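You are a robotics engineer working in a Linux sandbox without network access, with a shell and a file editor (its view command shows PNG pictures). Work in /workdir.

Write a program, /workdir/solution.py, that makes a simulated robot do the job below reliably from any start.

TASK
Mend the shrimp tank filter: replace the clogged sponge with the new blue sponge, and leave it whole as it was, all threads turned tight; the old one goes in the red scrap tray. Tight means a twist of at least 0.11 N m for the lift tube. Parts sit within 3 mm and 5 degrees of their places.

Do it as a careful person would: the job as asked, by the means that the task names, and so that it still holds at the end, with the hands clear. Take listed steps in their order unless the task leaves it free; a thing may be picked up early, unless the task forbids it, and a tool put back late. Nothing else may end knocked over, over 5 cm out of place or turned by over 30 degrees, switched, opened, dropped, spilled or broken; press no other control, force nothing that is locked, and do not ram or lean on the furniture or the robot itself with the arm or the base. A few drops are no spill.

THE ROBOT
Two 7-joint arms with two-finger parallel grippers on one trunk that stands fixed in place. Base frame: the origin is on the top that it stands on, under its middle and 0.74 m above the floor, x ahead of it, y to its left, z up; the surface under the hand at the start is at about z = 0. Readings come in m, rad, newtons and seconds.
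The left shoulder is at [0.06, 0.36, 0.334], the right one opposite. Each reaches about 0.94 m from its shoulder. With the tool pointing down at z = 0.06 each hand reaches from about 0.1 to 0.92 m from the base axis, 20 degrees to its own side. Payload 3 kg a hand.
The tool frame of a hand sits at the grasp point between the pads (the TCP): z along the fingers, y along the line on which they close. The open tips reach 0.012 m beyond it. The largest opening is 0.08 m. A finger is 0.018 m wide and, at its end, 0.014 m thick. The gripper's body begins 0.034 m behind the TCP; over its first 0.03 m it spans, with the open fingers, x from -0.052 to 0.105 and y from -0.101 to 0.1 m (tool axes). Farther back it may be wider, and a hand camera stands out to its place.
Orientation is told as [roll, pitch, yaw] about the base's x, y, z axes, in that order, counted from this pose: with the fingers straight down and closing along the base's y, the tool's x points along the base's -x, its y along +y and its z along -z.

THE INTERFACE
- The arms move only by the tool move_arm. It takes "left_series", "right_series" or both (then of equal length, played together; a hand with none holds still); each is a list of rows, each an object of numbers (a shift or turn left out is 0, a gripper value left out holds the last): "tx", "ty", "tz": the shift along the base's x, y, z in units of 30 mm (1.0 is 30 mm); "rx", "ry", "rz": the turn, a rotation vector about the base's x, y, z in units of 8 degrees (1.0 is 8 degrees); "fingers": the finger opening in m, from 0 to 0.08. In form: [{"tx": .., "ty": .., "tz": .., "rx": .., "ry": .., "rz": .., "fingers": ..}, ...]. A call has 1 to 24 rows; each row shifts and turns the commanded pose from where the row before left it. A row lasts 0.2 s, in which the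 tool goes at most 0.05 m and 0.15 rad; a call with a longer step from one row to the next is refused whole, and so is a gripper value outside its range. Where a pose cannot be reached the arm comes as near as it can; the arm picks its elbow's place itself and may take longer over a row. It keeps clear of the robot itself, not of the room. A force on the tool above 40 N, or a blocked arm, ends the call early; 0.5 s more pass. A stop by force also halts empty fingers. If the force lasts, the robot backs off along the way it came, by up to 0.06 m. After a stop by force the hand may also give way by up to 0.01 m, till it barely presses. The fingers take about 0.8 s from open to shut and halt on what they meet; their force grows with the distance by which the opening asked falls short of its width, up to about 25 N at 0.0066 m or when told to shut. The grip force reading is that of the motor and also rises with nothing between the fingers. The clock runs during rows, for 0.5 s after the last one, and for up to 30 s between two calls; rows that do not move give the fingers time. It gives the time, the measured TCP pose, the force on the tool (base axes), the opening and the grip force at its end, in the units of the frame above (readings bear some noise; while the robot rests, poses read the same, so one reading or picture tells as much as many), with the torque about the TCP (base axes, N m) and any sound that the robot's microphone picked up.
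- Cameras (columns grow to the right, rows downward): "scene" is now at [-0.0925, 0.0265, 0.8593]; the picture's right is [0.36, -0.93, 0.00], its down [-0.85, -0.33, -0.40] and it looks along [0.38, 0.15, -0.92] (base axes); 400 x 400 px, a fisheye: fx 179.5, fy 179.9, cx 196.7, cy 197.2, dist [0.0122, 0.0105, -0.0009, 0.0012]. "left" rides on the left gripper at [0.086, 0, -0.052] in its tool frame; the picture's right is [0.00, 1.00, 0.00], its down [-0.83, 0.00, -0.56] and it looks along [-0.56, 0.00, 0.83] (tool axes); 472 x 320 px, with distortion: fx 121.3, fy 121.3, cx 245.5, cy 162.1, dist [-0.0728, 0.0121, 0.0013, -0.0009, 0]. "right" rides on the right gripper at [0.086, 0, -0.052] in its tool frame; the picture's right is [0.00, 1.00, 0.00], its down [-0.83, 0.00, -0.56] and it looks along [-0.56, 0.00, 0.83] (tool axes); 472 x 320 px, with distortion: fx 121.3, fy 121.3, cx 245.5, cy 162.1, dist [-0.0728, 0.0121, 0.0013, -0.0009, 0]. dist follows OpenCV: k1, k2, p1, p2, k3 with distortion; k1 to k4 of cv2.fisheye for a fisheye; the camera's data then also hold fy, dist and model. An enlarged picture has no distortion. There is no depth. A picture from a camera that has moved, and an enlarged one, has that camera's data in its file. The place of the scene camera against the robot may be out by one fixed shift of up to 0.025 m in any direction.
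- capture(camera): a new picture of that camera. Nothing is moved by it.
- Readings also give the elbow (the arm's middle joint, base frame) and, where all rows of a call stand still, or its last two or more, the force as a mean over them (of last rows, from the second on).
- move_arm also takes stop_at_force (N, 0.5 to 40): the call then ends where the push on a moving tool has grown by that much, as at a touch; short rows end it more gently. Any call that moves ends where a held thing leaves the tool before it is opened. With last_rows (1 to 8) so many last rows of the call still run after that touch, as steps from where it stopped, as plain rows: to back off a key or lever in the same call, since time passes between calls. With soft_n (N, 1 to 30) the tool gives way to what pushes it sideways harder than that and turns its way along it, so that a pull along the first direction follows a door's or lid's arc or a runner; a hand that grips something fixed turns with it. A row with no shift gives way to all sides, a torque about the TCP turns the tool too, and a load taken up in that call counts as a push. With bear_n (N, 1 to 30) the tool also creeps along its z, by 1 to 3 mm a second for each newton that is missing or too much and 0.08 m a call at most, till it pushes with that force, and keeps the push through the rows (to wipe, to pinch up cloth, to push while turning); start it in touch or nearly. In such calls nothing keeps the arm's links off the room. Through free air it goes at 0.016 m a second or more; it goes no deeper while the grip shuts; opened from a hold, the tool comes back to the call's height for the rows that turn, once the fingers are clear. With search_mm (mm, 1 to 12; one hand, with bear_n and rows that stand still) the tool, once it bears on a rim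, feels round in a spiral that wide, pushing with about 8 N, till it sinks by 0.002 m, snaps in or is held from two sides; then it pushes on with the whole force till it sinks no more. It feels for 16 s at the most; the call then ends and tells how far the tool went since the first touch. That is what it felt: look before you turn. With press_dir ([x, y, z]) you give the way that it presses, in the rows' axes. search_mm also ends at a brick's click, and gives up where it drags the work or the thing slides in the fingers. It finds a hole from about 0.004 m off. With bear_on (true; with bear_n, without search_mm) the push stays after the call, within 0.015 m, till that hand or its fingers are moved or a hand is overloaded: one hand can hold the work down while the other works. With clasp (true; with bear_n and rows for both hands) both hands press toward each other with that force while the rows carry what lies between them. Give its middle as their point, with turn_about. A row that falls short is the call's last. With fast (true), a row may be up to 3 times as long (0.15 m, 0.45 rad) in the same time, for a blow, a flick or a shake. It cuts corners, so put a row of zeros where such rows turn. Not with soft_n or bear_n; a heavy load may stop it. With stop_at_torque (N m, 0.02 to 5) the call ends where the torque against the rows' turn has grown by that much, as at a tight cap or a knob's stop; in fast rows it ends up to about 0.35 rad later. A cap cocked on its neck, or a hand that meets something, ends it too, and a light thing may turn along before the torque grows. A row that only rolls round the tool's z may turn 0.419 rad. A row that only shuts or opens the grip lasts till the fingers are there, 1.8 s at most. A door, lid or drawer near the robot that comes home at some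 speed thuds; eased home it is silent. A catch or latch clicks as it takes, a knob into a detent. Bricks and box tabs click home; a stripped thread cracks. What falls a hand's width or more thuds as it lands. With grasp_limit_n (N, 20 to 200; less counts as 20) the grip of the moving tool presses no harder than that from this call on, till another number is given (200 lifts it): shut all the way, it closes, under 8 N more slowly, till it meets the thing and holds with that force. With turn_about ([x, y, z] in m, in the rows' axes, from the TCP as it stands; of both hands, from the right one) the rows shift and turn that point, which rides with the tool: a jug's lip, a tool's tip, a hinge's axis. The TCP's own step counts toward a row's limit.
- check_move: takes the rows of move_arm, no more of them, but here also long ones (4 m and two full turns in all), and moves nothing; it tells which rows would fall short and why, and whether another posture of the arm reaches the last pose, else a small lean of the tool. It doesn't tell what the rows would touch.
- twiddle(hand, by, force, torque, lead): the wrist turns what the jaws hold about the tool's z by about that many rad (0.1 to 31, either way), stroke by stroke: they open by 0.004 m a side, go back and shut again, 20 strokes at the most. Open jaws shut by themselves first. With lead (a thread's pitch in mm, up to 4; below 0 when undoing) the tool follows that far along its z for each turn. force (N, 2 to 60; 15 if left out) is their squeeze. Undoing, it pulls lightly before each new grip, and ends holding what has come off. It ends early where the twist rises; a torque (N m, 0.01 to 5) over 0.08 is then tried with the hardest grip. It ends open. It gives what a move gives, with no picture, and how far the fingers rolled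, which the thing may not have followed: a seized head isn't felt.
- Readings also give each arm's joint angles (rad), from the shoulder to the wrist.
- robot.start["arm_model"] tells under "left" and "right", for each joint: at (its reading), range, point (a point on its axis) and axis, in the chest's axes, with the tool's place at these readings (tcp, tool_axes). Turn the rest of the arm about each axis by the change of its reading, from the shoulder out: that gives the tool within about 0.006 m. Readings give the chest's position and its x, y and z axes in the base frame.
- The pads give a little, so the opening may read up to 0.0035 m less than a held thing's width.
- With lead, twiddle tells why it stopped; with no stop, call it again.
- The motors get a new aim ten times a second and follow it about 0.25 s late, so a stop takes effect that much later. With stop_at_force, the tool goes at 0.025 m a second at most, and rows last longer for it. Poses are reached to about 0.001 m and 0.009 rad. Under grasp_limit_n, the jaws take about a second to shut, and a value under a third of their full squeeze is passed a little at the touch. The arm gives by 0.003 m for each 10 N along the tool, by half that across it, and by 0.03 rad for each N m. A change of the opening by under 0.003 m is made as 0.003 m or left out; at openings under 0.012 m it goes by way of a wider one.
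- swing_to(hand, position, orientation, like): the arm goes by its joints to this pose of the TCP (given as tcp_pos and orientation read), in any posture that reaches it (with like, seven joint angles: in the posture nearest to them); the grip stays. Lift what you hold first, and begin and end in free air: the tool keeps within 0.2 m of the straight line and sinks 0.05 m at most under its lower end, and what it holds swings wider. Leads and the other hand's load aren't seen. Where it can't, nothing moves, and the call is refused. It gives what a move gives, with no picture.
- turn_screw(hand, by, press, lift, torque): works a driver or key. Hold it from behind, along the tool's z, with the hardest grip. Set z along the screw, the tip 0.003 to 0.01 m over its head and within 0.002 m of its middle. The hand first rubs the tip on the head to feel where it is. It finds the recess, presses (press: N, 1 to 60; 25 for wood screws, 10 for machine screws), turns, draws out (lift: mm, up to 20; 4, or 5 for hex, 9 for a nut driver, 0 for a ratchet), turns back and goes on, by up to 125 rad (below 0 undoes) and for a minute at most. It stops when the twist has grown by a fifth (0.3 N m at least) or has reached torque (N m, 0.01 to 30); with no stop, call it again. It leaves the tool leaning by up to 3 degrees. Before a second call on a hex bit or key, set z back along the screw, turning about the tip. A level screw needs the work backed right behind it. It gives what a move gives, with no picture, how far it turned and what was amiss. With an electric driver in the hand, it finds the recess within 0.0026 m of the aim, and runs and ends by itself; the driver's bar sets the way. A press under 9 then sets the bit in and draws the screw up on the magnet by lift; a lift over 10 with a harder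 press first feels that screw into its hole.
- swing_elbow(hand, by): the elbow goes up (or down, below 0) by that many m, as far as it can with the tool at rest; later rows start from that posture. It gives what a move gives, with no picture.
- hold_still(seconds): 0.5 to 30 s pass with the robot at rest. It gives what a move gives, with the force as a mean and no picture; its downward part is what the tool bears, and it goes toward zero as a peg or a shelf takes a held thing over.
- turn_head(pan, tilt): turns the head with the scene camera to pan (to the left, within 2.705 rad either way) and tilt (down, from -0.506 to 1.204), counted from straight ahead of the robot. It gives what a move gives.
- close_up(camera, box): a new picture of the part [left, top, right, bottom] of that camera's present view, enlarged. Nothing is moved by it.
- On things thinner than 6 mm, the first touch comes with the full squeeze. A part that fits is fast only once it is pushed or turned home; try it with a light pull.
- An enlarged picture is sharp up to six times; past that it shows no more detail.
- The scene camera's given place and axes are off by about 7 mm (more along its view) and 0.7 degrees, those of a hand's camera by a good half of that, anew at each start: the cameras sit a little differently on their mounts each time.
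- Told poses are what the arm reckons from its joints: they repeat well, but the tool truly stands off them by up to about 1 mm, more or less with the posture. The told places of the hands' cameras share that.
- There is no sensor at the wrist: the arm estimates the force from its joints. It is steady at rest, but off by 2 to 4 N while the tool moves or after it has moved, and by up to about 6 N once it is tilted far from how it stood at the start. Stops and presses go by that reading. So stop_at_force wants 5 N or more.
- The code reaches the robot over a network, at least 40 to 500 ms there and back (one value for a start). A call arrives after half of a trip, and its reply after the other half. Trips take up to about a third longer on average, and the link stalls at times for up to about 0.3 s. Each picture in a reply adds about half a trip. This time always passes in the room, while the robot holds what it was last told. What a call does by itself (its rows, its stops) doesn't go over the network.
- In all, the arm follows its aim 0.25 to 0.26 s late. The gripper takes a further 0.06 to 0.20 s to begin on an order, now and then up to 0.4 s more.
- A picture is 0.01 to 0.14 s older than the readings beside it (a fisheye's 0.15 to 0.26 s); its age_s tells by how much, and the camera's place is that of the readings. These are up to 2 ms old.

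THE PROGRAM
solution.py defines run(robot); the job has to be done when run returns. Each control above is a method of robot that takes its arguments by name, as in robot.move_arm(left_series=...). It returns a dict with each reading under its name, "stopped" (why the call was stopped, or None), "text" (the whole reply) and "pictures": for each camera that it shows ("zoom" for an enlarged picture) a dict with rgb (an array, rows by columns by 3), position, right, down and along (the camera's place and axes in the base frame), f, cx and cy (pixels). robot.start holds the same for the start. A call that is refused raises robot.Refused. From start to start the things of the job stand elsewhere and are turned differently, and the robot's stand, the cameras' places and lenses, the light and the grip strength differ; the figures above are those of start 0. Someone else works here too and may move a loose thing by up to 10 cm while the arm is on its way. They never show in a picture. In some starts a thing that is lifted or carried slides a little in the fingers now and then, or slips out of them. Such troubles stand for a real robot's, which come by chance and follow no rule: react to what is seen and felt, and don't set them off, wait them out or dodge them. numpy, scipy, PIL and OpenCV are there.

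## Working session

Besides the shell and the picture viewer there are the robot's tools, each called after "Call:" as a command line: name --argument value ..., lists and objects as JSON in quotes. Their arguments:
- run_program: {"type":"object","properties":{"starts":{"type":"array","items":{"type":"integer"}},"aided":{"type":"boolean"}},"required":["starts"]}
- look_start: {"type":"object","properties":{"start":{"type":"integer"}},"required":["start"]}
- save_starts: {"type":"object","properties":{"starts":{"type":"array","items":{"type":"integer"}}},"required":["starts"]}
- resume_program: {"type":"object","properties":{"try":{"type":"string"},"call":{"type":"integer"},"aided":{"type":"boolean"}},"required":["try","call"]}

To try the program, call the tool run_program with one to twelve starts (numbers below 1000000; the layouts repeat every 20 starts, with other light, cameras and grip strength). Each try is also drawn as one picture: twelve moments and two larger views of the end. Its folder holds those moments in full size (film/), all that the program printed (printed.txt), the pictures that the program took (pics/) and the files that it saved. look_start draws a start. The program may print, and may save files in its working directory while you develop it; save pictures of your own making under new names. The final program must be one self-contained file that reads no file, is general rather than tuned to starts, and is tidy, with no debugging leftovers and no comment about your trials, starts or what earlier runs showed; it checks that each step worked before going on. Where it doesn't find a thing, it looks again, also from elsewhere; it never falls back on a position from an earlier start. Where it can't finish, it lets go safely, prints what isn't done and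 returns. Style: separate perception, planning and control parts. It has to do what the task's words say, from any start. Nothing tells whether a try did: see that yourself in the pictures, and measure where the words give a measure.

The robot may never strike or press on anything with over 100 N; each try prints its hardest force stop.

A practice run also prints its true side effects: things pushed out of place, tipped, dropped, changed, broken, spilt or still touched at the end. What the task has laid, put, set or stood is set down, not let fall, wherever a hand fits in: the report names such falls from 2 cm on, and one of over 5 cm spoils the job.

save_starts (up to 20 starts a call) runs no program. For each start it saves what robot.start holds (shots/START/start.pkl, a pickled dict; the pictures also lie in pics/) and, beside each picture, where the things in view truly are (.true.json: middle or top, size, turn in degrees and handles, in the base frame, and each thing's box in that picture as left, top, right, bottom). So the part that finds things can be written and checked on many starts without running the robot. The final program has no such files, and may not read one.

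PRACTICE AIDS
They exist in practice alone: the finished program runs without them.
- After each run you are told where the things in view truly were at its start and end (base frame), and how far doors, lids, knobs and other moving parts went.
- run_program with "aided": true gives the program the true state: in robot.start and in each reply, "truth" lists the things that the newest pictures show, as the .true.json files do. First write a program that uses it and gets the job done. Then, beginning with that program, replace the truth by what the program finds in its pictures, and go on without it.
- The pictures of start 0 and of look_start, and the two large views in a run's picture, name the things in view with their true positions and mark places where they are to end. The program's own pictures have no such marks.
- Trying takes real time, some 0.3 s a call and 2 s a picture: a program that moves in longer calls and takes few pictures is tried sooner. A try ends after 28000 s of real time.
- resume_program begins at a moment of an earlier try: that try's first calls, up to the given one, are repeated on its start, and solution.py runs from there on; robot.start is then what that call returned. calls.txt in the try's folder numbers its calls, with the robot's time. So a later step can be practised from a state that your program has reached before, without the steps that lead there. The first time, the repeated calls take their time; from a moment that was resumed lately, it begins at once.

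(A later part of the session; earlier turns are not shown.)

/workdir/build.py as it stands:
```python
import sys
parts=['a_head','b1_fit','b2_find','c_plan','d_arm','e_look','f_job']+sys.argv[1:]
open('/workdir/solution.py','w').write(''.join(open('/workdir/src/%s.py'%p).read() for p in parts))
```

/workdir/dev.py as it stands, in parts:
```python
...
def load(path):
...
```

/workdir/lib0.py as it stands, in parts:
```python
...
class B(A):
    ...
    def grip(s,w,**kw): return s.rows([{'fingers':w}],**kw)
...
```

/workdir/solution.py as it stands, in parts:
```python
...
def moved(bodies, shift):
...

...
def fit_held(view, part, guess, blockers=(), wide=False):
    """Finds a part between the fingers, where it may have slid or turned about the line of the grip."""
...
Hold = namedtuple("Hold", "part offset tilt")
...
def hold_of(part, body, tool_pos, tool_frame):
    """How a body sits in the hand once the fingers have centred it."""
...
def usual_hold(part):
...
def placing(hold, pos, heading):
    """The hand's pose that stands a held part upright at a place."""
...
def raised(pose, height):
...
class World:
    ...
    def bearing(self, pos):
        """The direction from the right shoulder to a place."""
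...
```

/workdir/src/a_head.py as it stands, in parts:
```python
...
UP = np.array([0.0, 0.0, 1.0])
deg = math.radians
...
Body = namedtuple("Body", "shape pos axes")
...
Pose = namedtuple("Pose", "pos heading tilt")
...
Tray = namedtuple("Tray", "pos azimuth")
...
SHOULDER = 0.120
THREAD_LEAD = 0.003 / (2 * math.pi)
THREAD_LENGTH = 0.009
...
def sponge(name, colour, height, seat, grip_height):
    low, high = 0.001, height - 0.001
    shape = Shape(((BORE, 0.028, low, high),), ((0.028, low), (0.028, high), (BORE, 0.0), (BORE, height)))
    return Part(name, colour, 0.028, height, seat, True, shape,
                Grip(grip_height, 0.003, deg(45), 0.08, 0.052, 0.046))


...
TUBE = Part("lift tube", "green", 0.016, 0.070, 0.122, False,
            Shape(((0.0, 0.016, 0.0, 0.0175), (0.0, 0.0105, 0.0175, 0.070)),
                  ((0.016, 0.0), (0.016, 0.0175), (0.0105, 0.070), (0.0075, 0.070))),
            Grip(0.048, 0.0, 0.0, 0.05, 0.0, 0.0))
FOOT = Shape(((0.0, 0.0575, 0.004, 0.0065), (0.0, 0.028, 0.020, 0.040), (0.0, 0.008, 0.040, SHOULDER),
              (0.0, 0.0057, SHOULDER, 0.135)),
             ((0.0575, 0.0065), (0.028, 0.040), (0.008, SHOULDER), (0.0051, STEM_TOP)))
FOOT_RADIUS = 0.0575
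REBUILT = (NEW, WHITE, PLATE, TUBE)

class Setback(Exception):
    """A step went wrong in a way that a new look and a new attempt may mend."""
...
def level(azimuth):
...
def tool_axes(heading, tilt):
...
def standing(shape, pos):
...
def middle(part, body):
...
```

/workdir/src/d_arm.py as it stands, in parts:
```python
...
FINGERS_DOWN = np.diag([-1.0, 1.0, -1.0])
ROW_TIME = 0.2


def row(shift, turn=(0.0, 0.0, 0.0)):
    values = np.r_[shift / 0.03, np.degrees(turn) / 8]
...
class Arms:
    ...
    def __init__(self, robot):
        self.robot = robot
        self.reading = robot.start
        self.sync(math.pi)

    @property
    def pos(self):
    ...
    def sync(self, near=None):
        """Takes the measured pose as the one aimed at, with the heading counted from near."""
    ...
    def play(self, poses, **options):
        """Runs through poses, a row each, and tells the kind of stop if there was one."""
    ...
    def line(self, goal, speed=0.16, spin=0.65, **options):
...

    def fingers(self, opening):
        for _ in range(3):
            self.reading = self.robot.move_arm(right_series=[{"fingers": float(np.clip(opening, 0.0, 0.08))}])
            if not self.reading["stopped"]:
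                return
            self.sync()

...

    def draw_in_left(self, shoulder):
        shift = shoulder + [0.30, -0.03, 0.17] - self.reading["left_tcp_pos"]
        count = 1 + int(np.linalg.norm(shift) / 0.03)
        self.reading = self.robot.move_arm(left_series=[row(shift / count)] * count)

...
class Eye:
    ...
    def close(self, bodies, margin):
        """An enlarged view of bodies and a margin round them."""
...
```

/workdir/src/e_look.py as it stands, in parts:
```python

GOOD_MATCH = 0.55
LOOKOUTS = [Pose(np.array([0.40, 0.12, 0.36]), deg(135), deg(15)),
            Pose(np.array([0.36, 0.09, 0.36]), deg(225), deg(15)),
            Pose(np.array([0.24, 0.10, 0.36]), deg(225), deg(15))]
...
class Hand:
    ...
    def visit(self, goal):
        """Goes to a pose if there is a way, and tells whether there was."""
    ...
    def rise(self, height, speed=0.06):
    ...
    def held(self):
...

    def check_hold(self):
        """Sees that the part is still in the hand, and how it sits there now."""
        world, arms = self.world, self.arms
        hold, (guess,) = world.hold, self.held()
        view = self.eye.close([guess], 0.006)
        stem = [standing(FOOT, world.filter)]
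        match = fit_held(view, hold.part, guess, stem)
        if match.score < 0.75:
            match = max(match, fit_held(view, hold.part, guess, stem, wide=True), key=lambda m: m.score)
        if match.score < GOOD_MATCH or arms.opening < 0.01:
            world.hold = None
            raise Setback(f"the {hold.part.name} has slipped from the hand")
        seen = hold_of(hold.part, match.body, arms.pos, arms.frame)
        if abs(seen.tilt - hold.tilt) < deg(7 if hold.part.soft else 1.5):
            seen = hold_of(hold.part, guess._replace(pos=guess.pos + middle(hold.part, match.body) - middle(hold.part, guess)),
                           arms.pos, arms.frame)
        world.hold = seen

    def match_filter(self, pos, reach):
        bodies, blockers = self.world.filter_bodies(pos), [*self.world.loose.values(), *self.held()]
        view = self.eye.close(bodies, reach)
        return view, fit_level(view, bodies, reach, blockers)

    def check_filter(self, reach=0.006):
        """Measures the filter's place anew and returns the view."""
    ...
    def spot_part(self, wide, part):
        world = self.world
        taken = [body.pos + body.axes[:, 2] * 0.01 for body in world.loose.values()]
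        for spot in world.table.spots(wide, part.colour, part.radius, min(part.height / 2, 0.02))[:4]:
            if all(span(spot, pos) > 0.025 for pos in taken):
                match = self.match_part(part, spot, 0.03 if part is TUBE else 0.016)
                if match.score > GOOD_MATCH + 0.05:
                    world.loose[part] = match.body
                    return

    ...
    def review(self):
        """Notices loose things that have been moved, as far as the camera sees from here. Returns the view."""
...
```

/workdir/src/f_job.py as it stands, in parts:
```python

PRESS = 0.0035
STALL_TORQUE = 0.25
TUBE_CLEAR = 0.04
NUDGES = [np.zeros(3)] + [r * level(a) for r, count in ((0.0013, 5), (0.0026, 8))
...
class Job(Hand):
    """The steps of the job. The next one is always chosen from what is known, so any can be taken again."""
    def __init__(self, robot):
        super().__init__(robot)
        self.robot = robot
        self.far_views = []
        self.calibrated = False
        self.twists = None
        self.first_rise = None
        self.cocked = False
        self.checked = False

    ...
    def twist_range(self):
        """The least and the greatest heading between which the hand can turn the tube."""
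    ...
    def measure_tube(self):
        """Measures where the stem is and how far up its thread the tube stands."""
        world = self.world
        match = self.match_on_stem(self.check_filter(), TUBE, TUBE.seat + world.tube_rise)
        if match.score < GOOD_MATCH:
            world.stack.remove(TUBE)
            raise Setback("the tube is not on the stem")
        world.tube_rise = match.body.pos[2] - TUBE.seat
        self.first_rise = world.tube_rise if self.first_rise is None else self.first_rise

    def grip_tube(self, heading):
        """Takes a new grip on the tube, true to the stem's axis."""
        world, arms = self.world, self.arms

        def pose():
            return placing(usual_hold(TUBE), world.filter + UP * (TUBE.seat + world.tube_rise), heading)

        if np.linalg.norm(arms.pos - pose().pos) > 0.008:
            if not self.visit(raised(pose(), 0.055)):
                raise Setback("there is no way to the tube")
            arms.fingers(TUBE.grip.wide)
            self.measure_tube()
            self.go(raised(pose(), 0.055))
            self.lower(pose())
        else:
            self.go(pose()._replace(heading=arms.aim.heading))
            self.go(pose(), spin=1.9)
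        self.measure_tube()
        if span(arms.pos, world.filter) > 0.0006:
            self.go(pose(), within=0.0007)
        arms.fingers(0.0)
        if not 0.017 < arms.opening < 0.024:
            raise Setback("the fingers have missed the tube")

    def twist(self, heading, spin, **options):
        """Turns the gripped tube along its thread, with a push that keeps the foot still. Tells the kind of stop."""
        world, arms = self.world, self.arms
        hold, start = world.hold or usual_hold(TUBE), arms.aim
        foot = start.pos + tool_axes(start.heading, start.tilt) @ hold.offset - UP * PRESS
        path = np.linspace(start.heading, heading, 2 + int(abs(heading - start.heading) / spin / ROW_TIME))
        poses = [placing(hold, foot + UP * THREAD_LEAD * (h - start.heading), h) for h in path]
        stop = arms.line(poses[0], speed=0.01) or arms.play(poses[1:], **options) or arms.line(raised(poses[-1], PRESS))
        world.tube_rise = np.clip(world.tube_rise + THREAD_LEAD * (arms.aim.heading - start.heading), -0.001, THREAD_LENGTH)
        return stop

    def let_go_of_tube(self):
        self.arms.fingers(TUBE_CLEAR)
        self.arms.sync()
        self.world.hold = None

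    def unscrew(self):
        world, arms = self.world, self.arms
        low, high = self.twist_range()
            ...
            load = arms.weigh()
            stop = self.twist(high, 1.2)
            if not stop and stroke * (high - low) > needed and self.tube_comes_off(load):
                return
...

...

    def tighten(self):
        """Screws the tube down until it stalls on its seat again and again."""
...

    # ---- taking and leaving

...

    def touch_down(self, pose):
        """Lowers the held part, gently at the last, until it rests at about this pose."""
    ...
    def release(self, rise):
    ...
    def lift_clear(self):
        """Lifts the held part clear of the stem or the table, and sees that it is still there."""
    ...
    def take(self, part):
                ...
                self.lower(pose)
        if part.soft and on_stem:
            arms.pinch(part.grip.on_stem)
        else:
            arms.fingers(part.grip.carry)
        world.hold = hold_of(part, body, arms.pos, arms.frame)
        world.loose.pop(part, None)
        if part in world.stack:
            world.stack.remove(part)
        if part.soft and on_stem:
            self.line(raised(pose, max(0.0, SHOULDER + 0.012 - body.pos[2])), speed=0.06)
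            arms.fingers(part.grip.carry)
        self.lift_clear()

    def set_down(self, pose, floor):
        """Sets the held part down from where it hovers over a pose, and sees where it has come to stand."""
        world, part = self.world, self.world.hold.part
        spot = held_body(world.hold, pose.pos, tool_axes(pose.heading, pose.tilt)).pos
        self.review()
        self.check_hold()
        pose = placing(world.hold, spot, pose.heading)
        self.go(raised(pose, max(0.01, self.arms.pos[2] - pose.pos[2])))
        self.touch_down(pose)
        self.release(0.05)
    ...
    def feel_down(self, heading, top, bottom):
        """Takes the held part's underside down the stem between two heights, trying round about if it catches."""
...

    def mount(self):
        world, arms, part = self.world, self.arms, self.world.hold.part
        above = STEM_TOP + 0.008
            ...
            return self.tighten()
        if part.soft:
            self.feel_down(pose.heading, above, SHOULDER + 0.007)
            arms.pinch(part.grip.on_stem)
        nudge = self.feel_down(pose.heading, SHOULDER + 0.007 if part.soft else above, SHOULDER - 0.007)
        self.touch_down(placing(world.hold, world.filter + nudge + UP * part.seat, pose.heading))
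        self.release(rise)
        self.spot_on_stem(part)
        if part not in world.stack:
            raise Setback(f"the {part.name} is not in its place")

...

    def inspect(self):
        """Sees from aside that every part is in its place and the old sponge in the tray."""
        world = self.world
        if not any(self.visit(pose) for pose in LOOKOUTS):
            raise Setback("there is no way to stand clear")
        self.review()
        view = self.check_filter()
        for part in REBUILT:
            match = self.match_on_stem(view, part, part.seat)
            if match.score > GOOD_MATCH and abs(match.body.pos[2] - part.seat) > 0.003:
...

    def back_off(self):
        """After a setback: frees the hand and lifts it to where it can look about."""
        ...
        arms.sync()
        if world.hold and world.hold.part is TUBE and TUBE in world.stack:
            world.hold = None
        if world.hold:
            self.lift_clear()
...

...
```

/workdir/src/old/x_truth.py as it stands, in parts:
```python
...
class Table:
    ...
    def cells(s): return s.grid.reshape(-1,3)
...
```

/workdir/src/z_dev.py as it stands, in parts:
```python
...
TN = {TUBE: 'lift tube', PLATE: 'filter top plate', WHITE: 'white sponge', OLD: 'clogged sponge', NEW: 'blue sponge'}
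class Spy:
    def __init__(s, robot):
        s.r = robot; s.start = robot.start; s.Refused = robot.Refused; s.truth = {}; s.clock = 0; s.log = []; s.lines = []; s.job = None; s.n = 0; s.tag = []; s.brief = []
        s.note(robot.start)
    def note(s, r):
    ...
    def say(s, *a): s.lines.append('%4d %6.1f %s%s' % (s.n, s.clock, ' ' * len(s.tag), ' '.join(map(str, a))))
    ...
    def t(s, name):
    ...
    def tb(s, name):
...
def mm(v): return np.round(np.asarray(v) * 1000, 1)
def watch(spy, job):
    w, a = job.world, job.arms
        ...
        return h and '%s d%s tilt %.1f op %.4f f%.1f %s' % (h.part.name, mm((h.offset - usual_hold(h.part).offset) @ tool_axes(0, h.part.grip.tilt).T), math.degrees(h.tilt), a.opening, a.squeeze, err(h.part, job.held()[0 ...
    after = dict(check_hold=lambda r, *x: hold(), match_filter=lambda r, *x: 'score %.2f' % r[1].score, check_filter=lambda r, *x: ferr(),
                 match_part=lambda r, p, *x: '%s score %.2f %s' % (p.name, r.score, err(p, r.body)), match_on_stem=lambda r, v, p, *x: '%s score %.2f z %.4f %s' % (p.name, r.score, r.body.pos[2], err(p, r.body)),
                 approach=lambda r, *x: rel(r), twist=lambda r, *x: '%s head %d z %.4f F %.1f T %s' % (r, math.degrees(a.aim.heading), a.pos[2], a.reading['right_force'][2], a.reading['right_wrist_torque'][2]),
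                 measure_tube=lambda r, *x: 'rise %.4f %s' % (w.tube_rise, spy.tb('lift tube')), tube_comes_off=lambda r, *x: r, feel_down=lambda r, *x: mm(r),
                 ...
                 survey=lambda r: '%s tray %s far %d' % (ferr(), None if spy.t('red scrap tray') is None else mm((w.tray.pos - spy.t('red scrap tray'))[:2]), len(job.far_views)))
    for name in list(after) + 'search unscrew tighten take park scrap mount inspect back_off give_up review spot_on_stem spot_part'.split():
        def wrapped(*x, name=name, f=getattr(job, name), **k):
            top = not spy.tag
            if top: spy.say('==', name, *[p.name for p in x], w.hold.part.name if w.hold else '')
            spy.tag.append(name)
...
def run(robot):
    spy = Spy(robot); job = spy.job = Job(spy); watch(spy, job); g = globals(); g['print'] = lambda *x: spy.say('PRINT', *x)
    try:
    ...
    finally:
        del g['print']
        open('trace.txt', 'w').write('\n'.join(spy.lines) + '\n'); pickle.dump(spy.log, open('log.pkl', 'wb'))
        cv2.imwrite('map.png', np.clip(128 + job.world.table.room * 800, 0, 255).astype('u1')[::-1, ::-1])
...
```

```bash
cd /workdir && python3 - <<'EOF'
import re
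def sub(path, old, new, count=1):
    s = open(path).read()
    assert s.count(old) >= 1, (path, old[:60])
    open(path, 'w').write(s.replace(old, new, count))
def between(path, a, b, new):
    s = open(path).read()
    i = s.index(a); j = s.index(b, i)
    open(path, 'w').write(s[:i] + new + s[j:])
H, A, L, J = 'src/a_head.py', 'src/d_arm.py', 'src/e_look.py', 'src/f_job.py'
sub(H, '0.08, 0.052, 0.046', '0.08, 0.0506, 0.046')
sub(H, 'FOOT_RADIUS = 0.0575\n', '')
between(A, '    def fingers(self', '    def draw_in_left', '''    def fingers(self, opening, limit=FULL_GRIP):
        options = {} if limit == self.limit else {"grasp_limit_n": limit}
        self.limit = limit
        for _ in range(3):
            self.reading = self.robot.move_arm(right_series=[{"fingers": float(np.clip(opening, 0.0, 0.08))}], **options)
            if not self.reading["stopped"]:
                return
            self.sync()

    def pinch(self, opening):
        """Shuts to an exact opening, trying again where the jaws miss it."""
        asked = opening
        for _ in range(10):
            self.fingers(asked)
            error = self.opening - opening
            if abs(error) < 0.0007 and self.squeeze < CLAMPING / 2:
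                return
            asked -= np.clip(error, -0.0002, 0.0002)
            self.fingers(opening + 0.016)
        raise Setback("the jaws do not stop at the opening asked")

''')
sub(A, 'ROW_TIME = 0.2\n', 'ROW_TIME = 0.2\nFULL_GRIP = 200\nCLAMPING = 9.0  # N: a squeeze over this tells that the jaws have met something hard\n')
sub(A, '        self.reading = robot.start\n', '        self.reading = robot.start\n        self.limit = FULL_GRIP\n')

between(L, '    def check_hold(self', '    def match_filter', '''    def match_hold(self):
        part, (guess,) = self.world.hold.part, self.held()
        view = self.eye.close([guess], 0.006)
        stem = [standing(FOOT, self.world.filter)]
        near = fit_held(view, part, guess, stem)
        if near.score > SURE_MATCH + 0.05:
            return near
        far = fit_held(view, part, guess, stem, wide=True)
        return far if far.score > max(near.score + 0.03, SURE_MATCH) else near

    def check_hold(self):
        """Sees that the part is still in the hand, and how it sits there now."""
        world, arms = self.world, self.arms
        hold, (guess,) = world.hold, self.held()
        part, match = hold.part, self.match_hold()
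        if arms.opening < 0.003 or (part.soft and match.score < GOOD_MATCH + 0.05):
            world.hold = None
            raise Setback(f"the {part.name} has slipped from the hand")
        if match.score > GOOD_MATCH:
            world.hold = hold_of(part, match.body, arms.pos, arms.frame)
            if abs(world.hold.tilt - hold.tilt) < deg(7 if part.soft else 1.5):
                (body,) = moved([guess], middle(part, match.body) - middle(part, guess))
                world.hold = hold_of(part, body, arms.pos, arms.frame)

''')
sub(L, 'GOOD_MATCH = 0.55\n', 'GOOD_MATCH, SURE_MATCH = 0.55, 0.7\n')
sub(L, 'if match.score > GOOD_MATCH + 0.05:\n                    world.loose', 'if match.score > GOOD_MATCH + 0.1:\n                    world.loose')

between(J, 'PRESS = 0.0035', 'TUBE_CLEAR', '''PRESS = 0.0085  # aiming this far into the tube pushes the foot on the table with about 15 N, so that it cannot turn
SPREAD = 0.28  # the share of that by which the pushing arm strays outward
SOFT_GRIP = 22  # N: with this grip the fingers slip on the tube at about 0.25 N m, twice the twist that is asked
STALL_TORQUE = 0.25
''')
sub(J, '        self.first_rise = None\n', '')
sub(J, '        self.first_rise = world.tube_rise if self.first_rise is None else self.first_rise\n', '')
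sub(J, 'def grip_tube(self, heading):', 'def grip_tube(self, heading, limit=FULL_GRIP):')
sub(J, '        arms.fingers(0.0)\n        if not 0.017', '        arms.fingers(0.0, limit)\n        if not 0.017')
between(J, '    def twist(self', '    def let_go_of_tube', '''    def twist(self, heading, spin, press=PRESS, **options):
        """Turns the gripped tube along its thread, with a push that keeps the foot still.

        Tells whether it was stopped, and how far the push has slid the fingers down the tube.
        """
        world, arms = self.world, self.arms
        hold, start, height = world.hold or usual_hold(TUBE), arms.aim, arms.pos[2]
        foot = start.pos + tool_axes(start.heading, start.tilt) @ hold.offset
        foot = foot - press * (UP + SPREAD * level(world.bearing(world.filter)))
        path = np.linspace(start.heading, heading, 2 + int(abs(heading - start.heading) / spin / ROW_TIME))
        poses = [placing(hold, foot + UP * THREAD_LEAD * (h - start.heading), h) for h in path]
        stop = arms.line(poses[0], speed=0.025) or arms.play(poses[1:], **options)
        if not stop:
            arms.line(poses[-1]._replace(pos=arms.pos + UP * 0.0003))
        travel = THREAD_LEAD * (arms.aim.heading - start.heading)
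        world.tube_rise = np.clip(world.tube_rise + travel, -0.001, THREAD_LENGTH)
        return bool(stop), height + travel - arms.pos[2]

''')
sub(J, "        self.arms.fingers(TUBE_CLEAR)\n", "        self.arms.fingers(TUBE_CLEAR, self.arms.limit)\n")
sub(J, '''            stop = self.twist(high, 1.2)
            if not stop and''', '''            stopped, _ = self.twist(high, 1.2)
            if not stopped and''')
between(J, '    def tighten(self', '    # ---- taking and leaving', '''    def screw_on(self, low):
        """One stroke down the thread. Tells whether the tube has come to stand so fast that the fingers slip on it."""
        world, arms = self.world, self.arms
        while arms.aim.heading > low + deg(3):
            free = max(deg(40), (world.tube_rise - 0.0012) / THREAD_LEAD)
            press = PRESS / 2 if world.hold else PRESS
            stopped, slid = self.twist(max(low, arms.aim.heading - free), 0.65, press, stop_at_torque=STALL_TORQUE)
            if (stopped or slid > 0.0015) and not world.hold:
                if arms.aim.heading < low + deg(12):
                    break
                if self.twist(arms.aim.heading - deg(20), 0.4)[1] > 0.0009:
                    return True
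            elif stopped:
                break
        return False

    def tighten(self):
        """Screws the tube down, stroke by stroke, and sees each time how far it has come."""
        world, arms = self.world, self.arms
        low, high = self.twist_range()
        idle = 0.0
        for _ in range(30):
            if not world.hold:
                self.grip_tube(high, SOFT_GRIP)
            before, start = world.tube_rise, arms.aim.heading
            fast = self.screw_on(low)
            swept = start - arms.aim.heading
            self.let_go_of_tube()
            self.measure_tube()
            idle = idle + swept if before - world.tube_rise < 0.4 * swept * THREAD_LEAD else 0.0
            if world.tube_rise < 0.003 and (fast or idle > deg(400)):
                world.tight = True
                self.rise(0.055)
                return
            if fast or idle > deg(700):
                break
        self.cocked = True
        raise Setback("the tube does not run down its thread")

''')
sub(J, '''        if part.soft and on_stem:
            self.line(raised(pose, max(0.0, SHOULDER + 0.012 - body.pos[2])), speed=0.06)
            arms.fingers(part.grip.carry)
        self.lift_clear()
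''', '''        if part.soft and on_stem:
            self.draw_off(pose)
        self.lift_clear()

    def draw_off(self, start):
        """Draws a sponge up the shank in a grip too light to clamp it there, and then takes it firmly."""
        world, arms, part = self.world, self.arms, self.world.hold.part
        for _ in range(4):
            short = SHOULDER + 0.011 - self.held()[0].pos[2]
            if arms.squeeze > CLAMPING:
                break
            if short < 0.009:
                arms.fingers(part.grip.carry)
                if arms.squeeze < CLAMPING:
                    return
                break
            self.line(raised(arms.aim, short), speed=0.08)
            self.check_hold()
        arms.line(start, stop_at_force=8)
        world.hold = None
        raise Setback(f"the {part.name} clings to the stem")
''')
sub(J, '''        if part.soft:
            self.feel_down(pose.heading, above, SHOULDER + 0.007)
            arms.pinch(part.grip.on_stem)
        nudge = self.feel_down(pose.heading, SHOULDER + 0.007 if part.soft else above, SHOULDER - 0.007)
        self.touch_down(placing(world.hold, world.filter + nudge + UP * part.seat, pose.heading))
        self.release(rise)
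''', '''        if part.soft:
            self.feel_down(pose.heading, above, SHOULDER + 0.006)
            self.lead_down(pose.heading)
        else:
            nudge = self.feel_down(pose.heading, above, SHOULDER - 0.007)
            self.touch_down(placing(world.hold, world.filter + nudge + UP * part.seat, pose.heading))
        self.release(max(0.03, pose.pos[2] + rise - arms.pos[2]))
''')
sub(J, '''    def mount(self):
''', '''    def lead_down(self, heading):
        """Eases the grip on a sponge while it rests on the stem's shoulder, and wiggles it on and down the shank."""
        world, arms, hold = self.world, self.arms, self.world.hold
        arms.line(placing(hold, world.filter + 0.003 * level(heading) + UP * (SHOULDER - 0.0005), heading), speed=0.02)
        arms.fingers(hold.part.grip.on_stem)
        sway = 0.0012 * level(heading + math.pi / 2)
        arms.play([placing(hold, world.filter + sway * math.sin(k * math.pi / 2) + UP * (SHOULDER - 0.001 * k), heading)
                   for k in range(9)])
        match = self.match_hold()
        if match.score > GOOD_MATCH + 0.05 and match.body.pos[2] < SHOULDER - 0.003 and arms.squeeze < CLAMPING:
            seat = placing(hold, world.filter + UP * hold.part.seat, heading)
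            for _ in range(3):
                if arms.line(seat, stop_at_force=8) != "slip":
                    break

    def mount(self):
''')
between(J, '    def inspect(self', '    def back_off', '''    def inspect(self):
        """Stands clear, and sees that the filter is whole and the clogged sponge still in the tray."""
        if not any(self.visit(pose) for pose in LOOKOUTS):
            raise Setback("there is no way to stand clear")
        self.review()
        self.check_filter()
        self.checked = True

''')
sub(J, '''        if world.hold and world.hold.part is TUBE and TUBE in world.stack:
            world.hold = None
''', '''        if world.hold and (world.hold.part in world.stack or (world.hold.part.soft and arms.squeeze > CLAMPING)):
            world.hold = None
''')

Z = 'src/z_dev.py'
sub(Z, "twist=lambda r, *x: '%s head %d z %.4f F %.1f T %s' % (r, math", "twist=lambda r, *x: '%s slid %.1f head %d z %.4f F %.1f T %s' % (r[0], 1000 * r[1], math")
sub(Z, "after = dict(check_hold", "after = dict(lead_down=lambda r, *x: '%s op %.4f f%.1f z %.4f' % (spy.tb(TN[w.hold.part]), a.opening, a.squeeze, a.pos[2]), screw_on=lambda r, *x: r, check_hold")
sub(Z, "'search unscrew tighten take", "'search draw_off unscrew tighten take")
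sub(Z, "            if top: spy.say('==', name,", "            if top: spy.states[spy.n] = snapshot(job)\n            if top: spy.say('==', name,")
sub(Z, "s.brief = []\n", "s.brief = []; s.states = {}\n")
sub(Z, "def watch(spy, job):", '''PARTS = {p.name: p for p in TN}
def snapshot(job):
    w = job.world; t = w.table; start = {k: v for k, v in job.robot.start.items() if k not in ('truth', 'text')}
    pic = dict(start['pictures']['right']); pic['rgb'] = np.zeros_like(pic['rgb']); start['pictures'] = {'right': pic}
    import zlib
    return zlib.compress(pickle.dumps(dict(start=start, w={k: getattr(w, k) for k in 'mapped filter filter_moved tube_rise tight'.split()}, tray=w.tray and tuple(w.tray), stack=[p.name for p in w.stack],
        loose={p.name: (b.pos, b.axes) for p, b in w.loose.items()}, hold=w.hold and (w.hold.part.name, w.hold.offset, w.hold.tilt), bare=t.bare, room=np.round(t.room * 1000).astype('i2'),
        j={k: getattr(job, k) for k in 'calibrated twists cocked checked'.split()}, mount=job.eye.mount, aim=tuple(job.arms.aim), frame=job.arms.aim_frame, limit=job.arms.limit)))
def restore(spy):
    import zlib, base64
    s = pickle.loads(zlib.decompress(base64.b64decode(STATE))); now = spy.start; spy.start = s['start']; job = Job(spy); w = job.world; t = w.table
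    vars(w).update(s['w']); vars(job).update(s['j']); w.tray = s['tray'] and Tray(*s['tray']); w.stack = [PARTS[n] for n in s['stack']]
    w.loose = {PARTS[n]: Body(PARTS[n].shape, *v) for n, v in s['loose'].items()}; w.hold = s['hold'] and Hold(PARTS[s['hold'][0]], *s['hold'][1:])
    t.bare, t.room = s['bare'], s['room'] / 1000; t.patch = t.cells[(t.bare & (t.room > 0.02)).ravel()][::7]
    job.eye.mount = s['mount']; a = job.arms; a.aim, a.aim_frame, a.limit = Pose(*s['aim']), s['frame'], s['limit']; spy.n = STATE_N
    a.reading = spy.hold_still(seconds=0.5)
    return job
def watch(spy, job):''')
sub(Z, "job = spy.job = Job(spy); watch(spy, job); g = globals();", "g = globals(); job = spy.job = restore(spy) if 'STATE' in g else Job(spy); watch(spy, job);")
sub(Z, "pickle.dump(spy.log, open('log.pkl', 'wb'))", "pickle.dump(spy.log, open('log.pkl', 'wb')); pickle.dump(spy.states, open('states.pkl', 'wb'))")
open('resume.py', 'w').write('''"""python3 resume.py RUN CALL [extra src...]: dev build that restores the job's state of RUN at CALL"""
import sys, pickle, base64, subprocess
run, n = sys.argv[1], int(sys.argv[2])
subprocess.run(['python3', 'build.py', 'z_dev'] + sys.argv[3:])
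st = pickle.load(open('runs/%s/states.pkl' % run, 'rb'))
open('solution.py', 'a').write('\\nSTATE_N = %d\\nSTATE = %r\\n' % (n, base64.b64encode(st[n]).decode()))
''')
EOF
python3 build.py z_dev && python3 -m pyflakes solution.py 2>/dev/null | head; python3 -c "import ast;ast.parse(open('/workdir/solution.py').read())"; python3 -c "import solution"
```

```text
(no output)
```

```bash
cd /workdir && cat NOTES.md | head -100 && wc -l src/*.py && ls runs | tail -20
```

```text
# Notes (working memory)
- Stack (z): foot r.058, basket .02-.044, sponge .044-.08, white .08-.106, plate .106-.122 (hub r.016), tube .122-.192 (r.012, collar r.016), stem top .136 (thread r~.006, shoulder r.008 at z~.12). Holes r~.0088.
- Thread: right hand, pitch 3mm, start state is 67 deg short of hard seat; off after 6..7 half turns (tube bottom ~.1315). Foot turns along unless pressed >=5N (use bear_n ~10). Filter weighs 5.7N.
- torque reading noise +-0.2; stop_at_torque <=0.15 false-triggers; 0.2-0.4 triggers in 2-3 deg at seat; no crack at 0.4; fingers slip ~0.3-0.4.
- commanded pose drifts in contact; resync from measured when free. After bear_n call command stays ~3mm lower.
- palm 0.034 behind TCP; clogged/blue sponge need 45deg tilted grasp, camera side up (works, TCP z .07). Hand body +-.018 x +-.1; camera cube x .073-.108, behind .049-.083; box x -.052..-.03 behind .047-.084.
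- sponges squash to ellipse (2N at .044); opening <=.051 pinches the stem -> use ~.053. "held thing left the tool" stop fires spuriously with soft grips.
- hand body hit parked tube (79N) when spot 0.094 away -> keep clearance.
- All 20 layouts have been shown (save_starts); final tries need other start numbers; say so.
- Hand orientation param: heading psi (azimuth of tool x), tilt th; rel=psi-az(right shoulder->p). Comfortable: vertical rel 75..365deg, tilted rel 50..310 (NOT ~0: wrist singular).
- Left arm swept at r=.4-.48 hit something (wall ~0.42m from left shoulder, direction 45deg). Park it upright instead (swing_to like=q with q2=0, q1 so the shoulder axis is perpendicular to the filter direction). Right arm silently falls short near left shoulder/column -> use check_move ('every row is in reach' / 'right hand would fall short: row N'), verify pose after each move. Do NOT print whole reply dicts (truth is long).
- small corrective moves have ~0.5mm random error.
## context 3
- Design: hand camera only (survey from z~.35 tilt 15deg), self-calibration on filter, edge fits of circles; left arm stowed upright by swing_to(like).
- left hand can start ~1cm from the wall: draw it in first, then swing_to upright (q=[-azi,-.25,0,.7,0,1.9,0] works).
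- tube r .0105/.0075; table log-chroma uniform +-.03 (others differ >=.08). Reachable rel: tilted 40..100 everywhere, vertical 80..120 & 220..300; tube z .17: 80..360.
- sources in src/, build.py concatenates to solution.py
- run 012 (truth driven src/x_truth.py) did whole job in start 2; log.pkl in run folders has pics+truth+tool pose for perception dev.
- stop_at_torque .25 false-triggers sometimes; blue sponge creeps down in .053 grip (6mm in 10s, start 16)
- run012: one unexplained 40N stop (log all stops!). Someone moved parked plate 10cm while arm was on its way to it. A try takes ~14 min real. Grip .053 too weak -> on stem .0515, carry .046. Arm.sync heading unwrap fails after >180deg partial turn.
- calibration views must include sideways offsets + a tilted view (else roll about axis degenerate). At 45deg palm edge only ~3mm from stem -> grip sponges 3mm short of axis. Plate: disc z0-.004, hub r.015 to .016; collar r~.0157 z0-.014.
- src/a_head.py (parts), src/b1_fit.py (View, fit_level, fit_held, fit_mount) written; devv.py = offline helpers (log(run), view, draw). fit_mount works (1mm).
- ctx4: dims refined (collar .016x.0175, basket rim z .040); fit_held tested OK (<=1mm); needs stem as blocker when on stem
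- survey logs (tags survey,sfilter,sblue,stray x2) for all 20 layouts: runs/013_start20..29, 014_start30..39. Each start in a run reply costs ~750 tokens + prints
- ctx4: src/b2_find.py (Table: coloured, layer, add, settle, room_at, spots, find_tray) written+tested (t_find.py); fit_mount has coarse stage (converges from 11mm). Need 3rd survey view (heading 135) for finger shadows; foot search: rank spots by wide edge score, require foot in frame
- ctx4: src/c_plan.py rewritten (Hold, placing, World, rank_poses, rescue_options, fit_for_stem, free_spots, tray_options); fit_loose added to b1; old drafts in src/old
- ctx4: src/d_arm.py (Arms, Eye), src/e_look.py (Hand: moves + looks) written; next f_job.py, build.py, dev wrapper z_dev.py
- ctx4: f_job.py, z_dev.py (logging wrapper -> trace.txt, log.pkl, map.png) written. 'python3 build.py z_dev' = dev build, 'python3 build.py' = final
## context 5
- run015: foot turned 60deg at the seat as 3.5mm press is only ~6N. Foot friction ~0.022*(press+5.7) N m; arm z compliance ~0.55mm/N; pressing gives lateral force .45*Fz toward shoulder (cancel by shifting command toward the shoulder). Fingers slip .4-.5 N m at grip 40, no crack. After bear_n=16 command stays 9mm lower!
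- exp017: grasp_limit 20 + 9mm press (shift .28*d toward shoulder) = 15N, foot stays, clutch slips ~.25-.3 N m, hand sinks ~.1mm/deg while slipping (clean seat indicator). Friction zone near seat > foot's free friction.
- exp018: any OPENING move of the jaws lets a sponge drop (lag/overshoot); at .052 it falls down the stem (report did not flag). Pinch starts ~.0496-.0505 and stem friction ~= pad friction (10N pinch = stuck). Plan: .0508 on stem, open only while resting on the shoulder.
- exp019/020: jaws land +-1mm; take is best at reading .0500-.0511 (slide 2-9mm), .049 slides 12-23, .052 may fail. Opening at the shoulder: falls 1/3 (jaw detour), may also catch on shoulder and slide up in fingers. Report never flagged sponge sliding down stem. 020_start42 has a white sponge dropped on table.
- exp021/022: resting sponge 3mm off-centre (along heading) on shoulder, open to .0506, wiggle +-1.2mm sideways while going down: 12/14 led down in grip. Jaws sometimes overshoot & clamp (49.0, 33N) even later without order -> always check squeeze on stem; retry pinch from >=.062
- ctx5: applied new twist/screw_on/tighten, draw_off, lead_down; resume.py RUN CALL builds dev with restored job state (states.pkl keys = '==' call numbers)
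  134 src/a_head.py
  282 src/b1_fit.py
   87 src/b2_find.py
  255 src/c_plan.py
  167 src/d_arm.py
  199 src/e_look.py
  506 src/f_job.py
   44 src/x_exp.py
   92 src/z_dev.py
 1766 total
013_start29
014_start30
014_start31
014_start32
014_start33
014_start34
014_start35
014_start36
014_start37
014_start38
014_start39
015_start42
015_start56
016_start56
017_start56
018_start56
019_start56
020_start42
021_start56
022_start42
```

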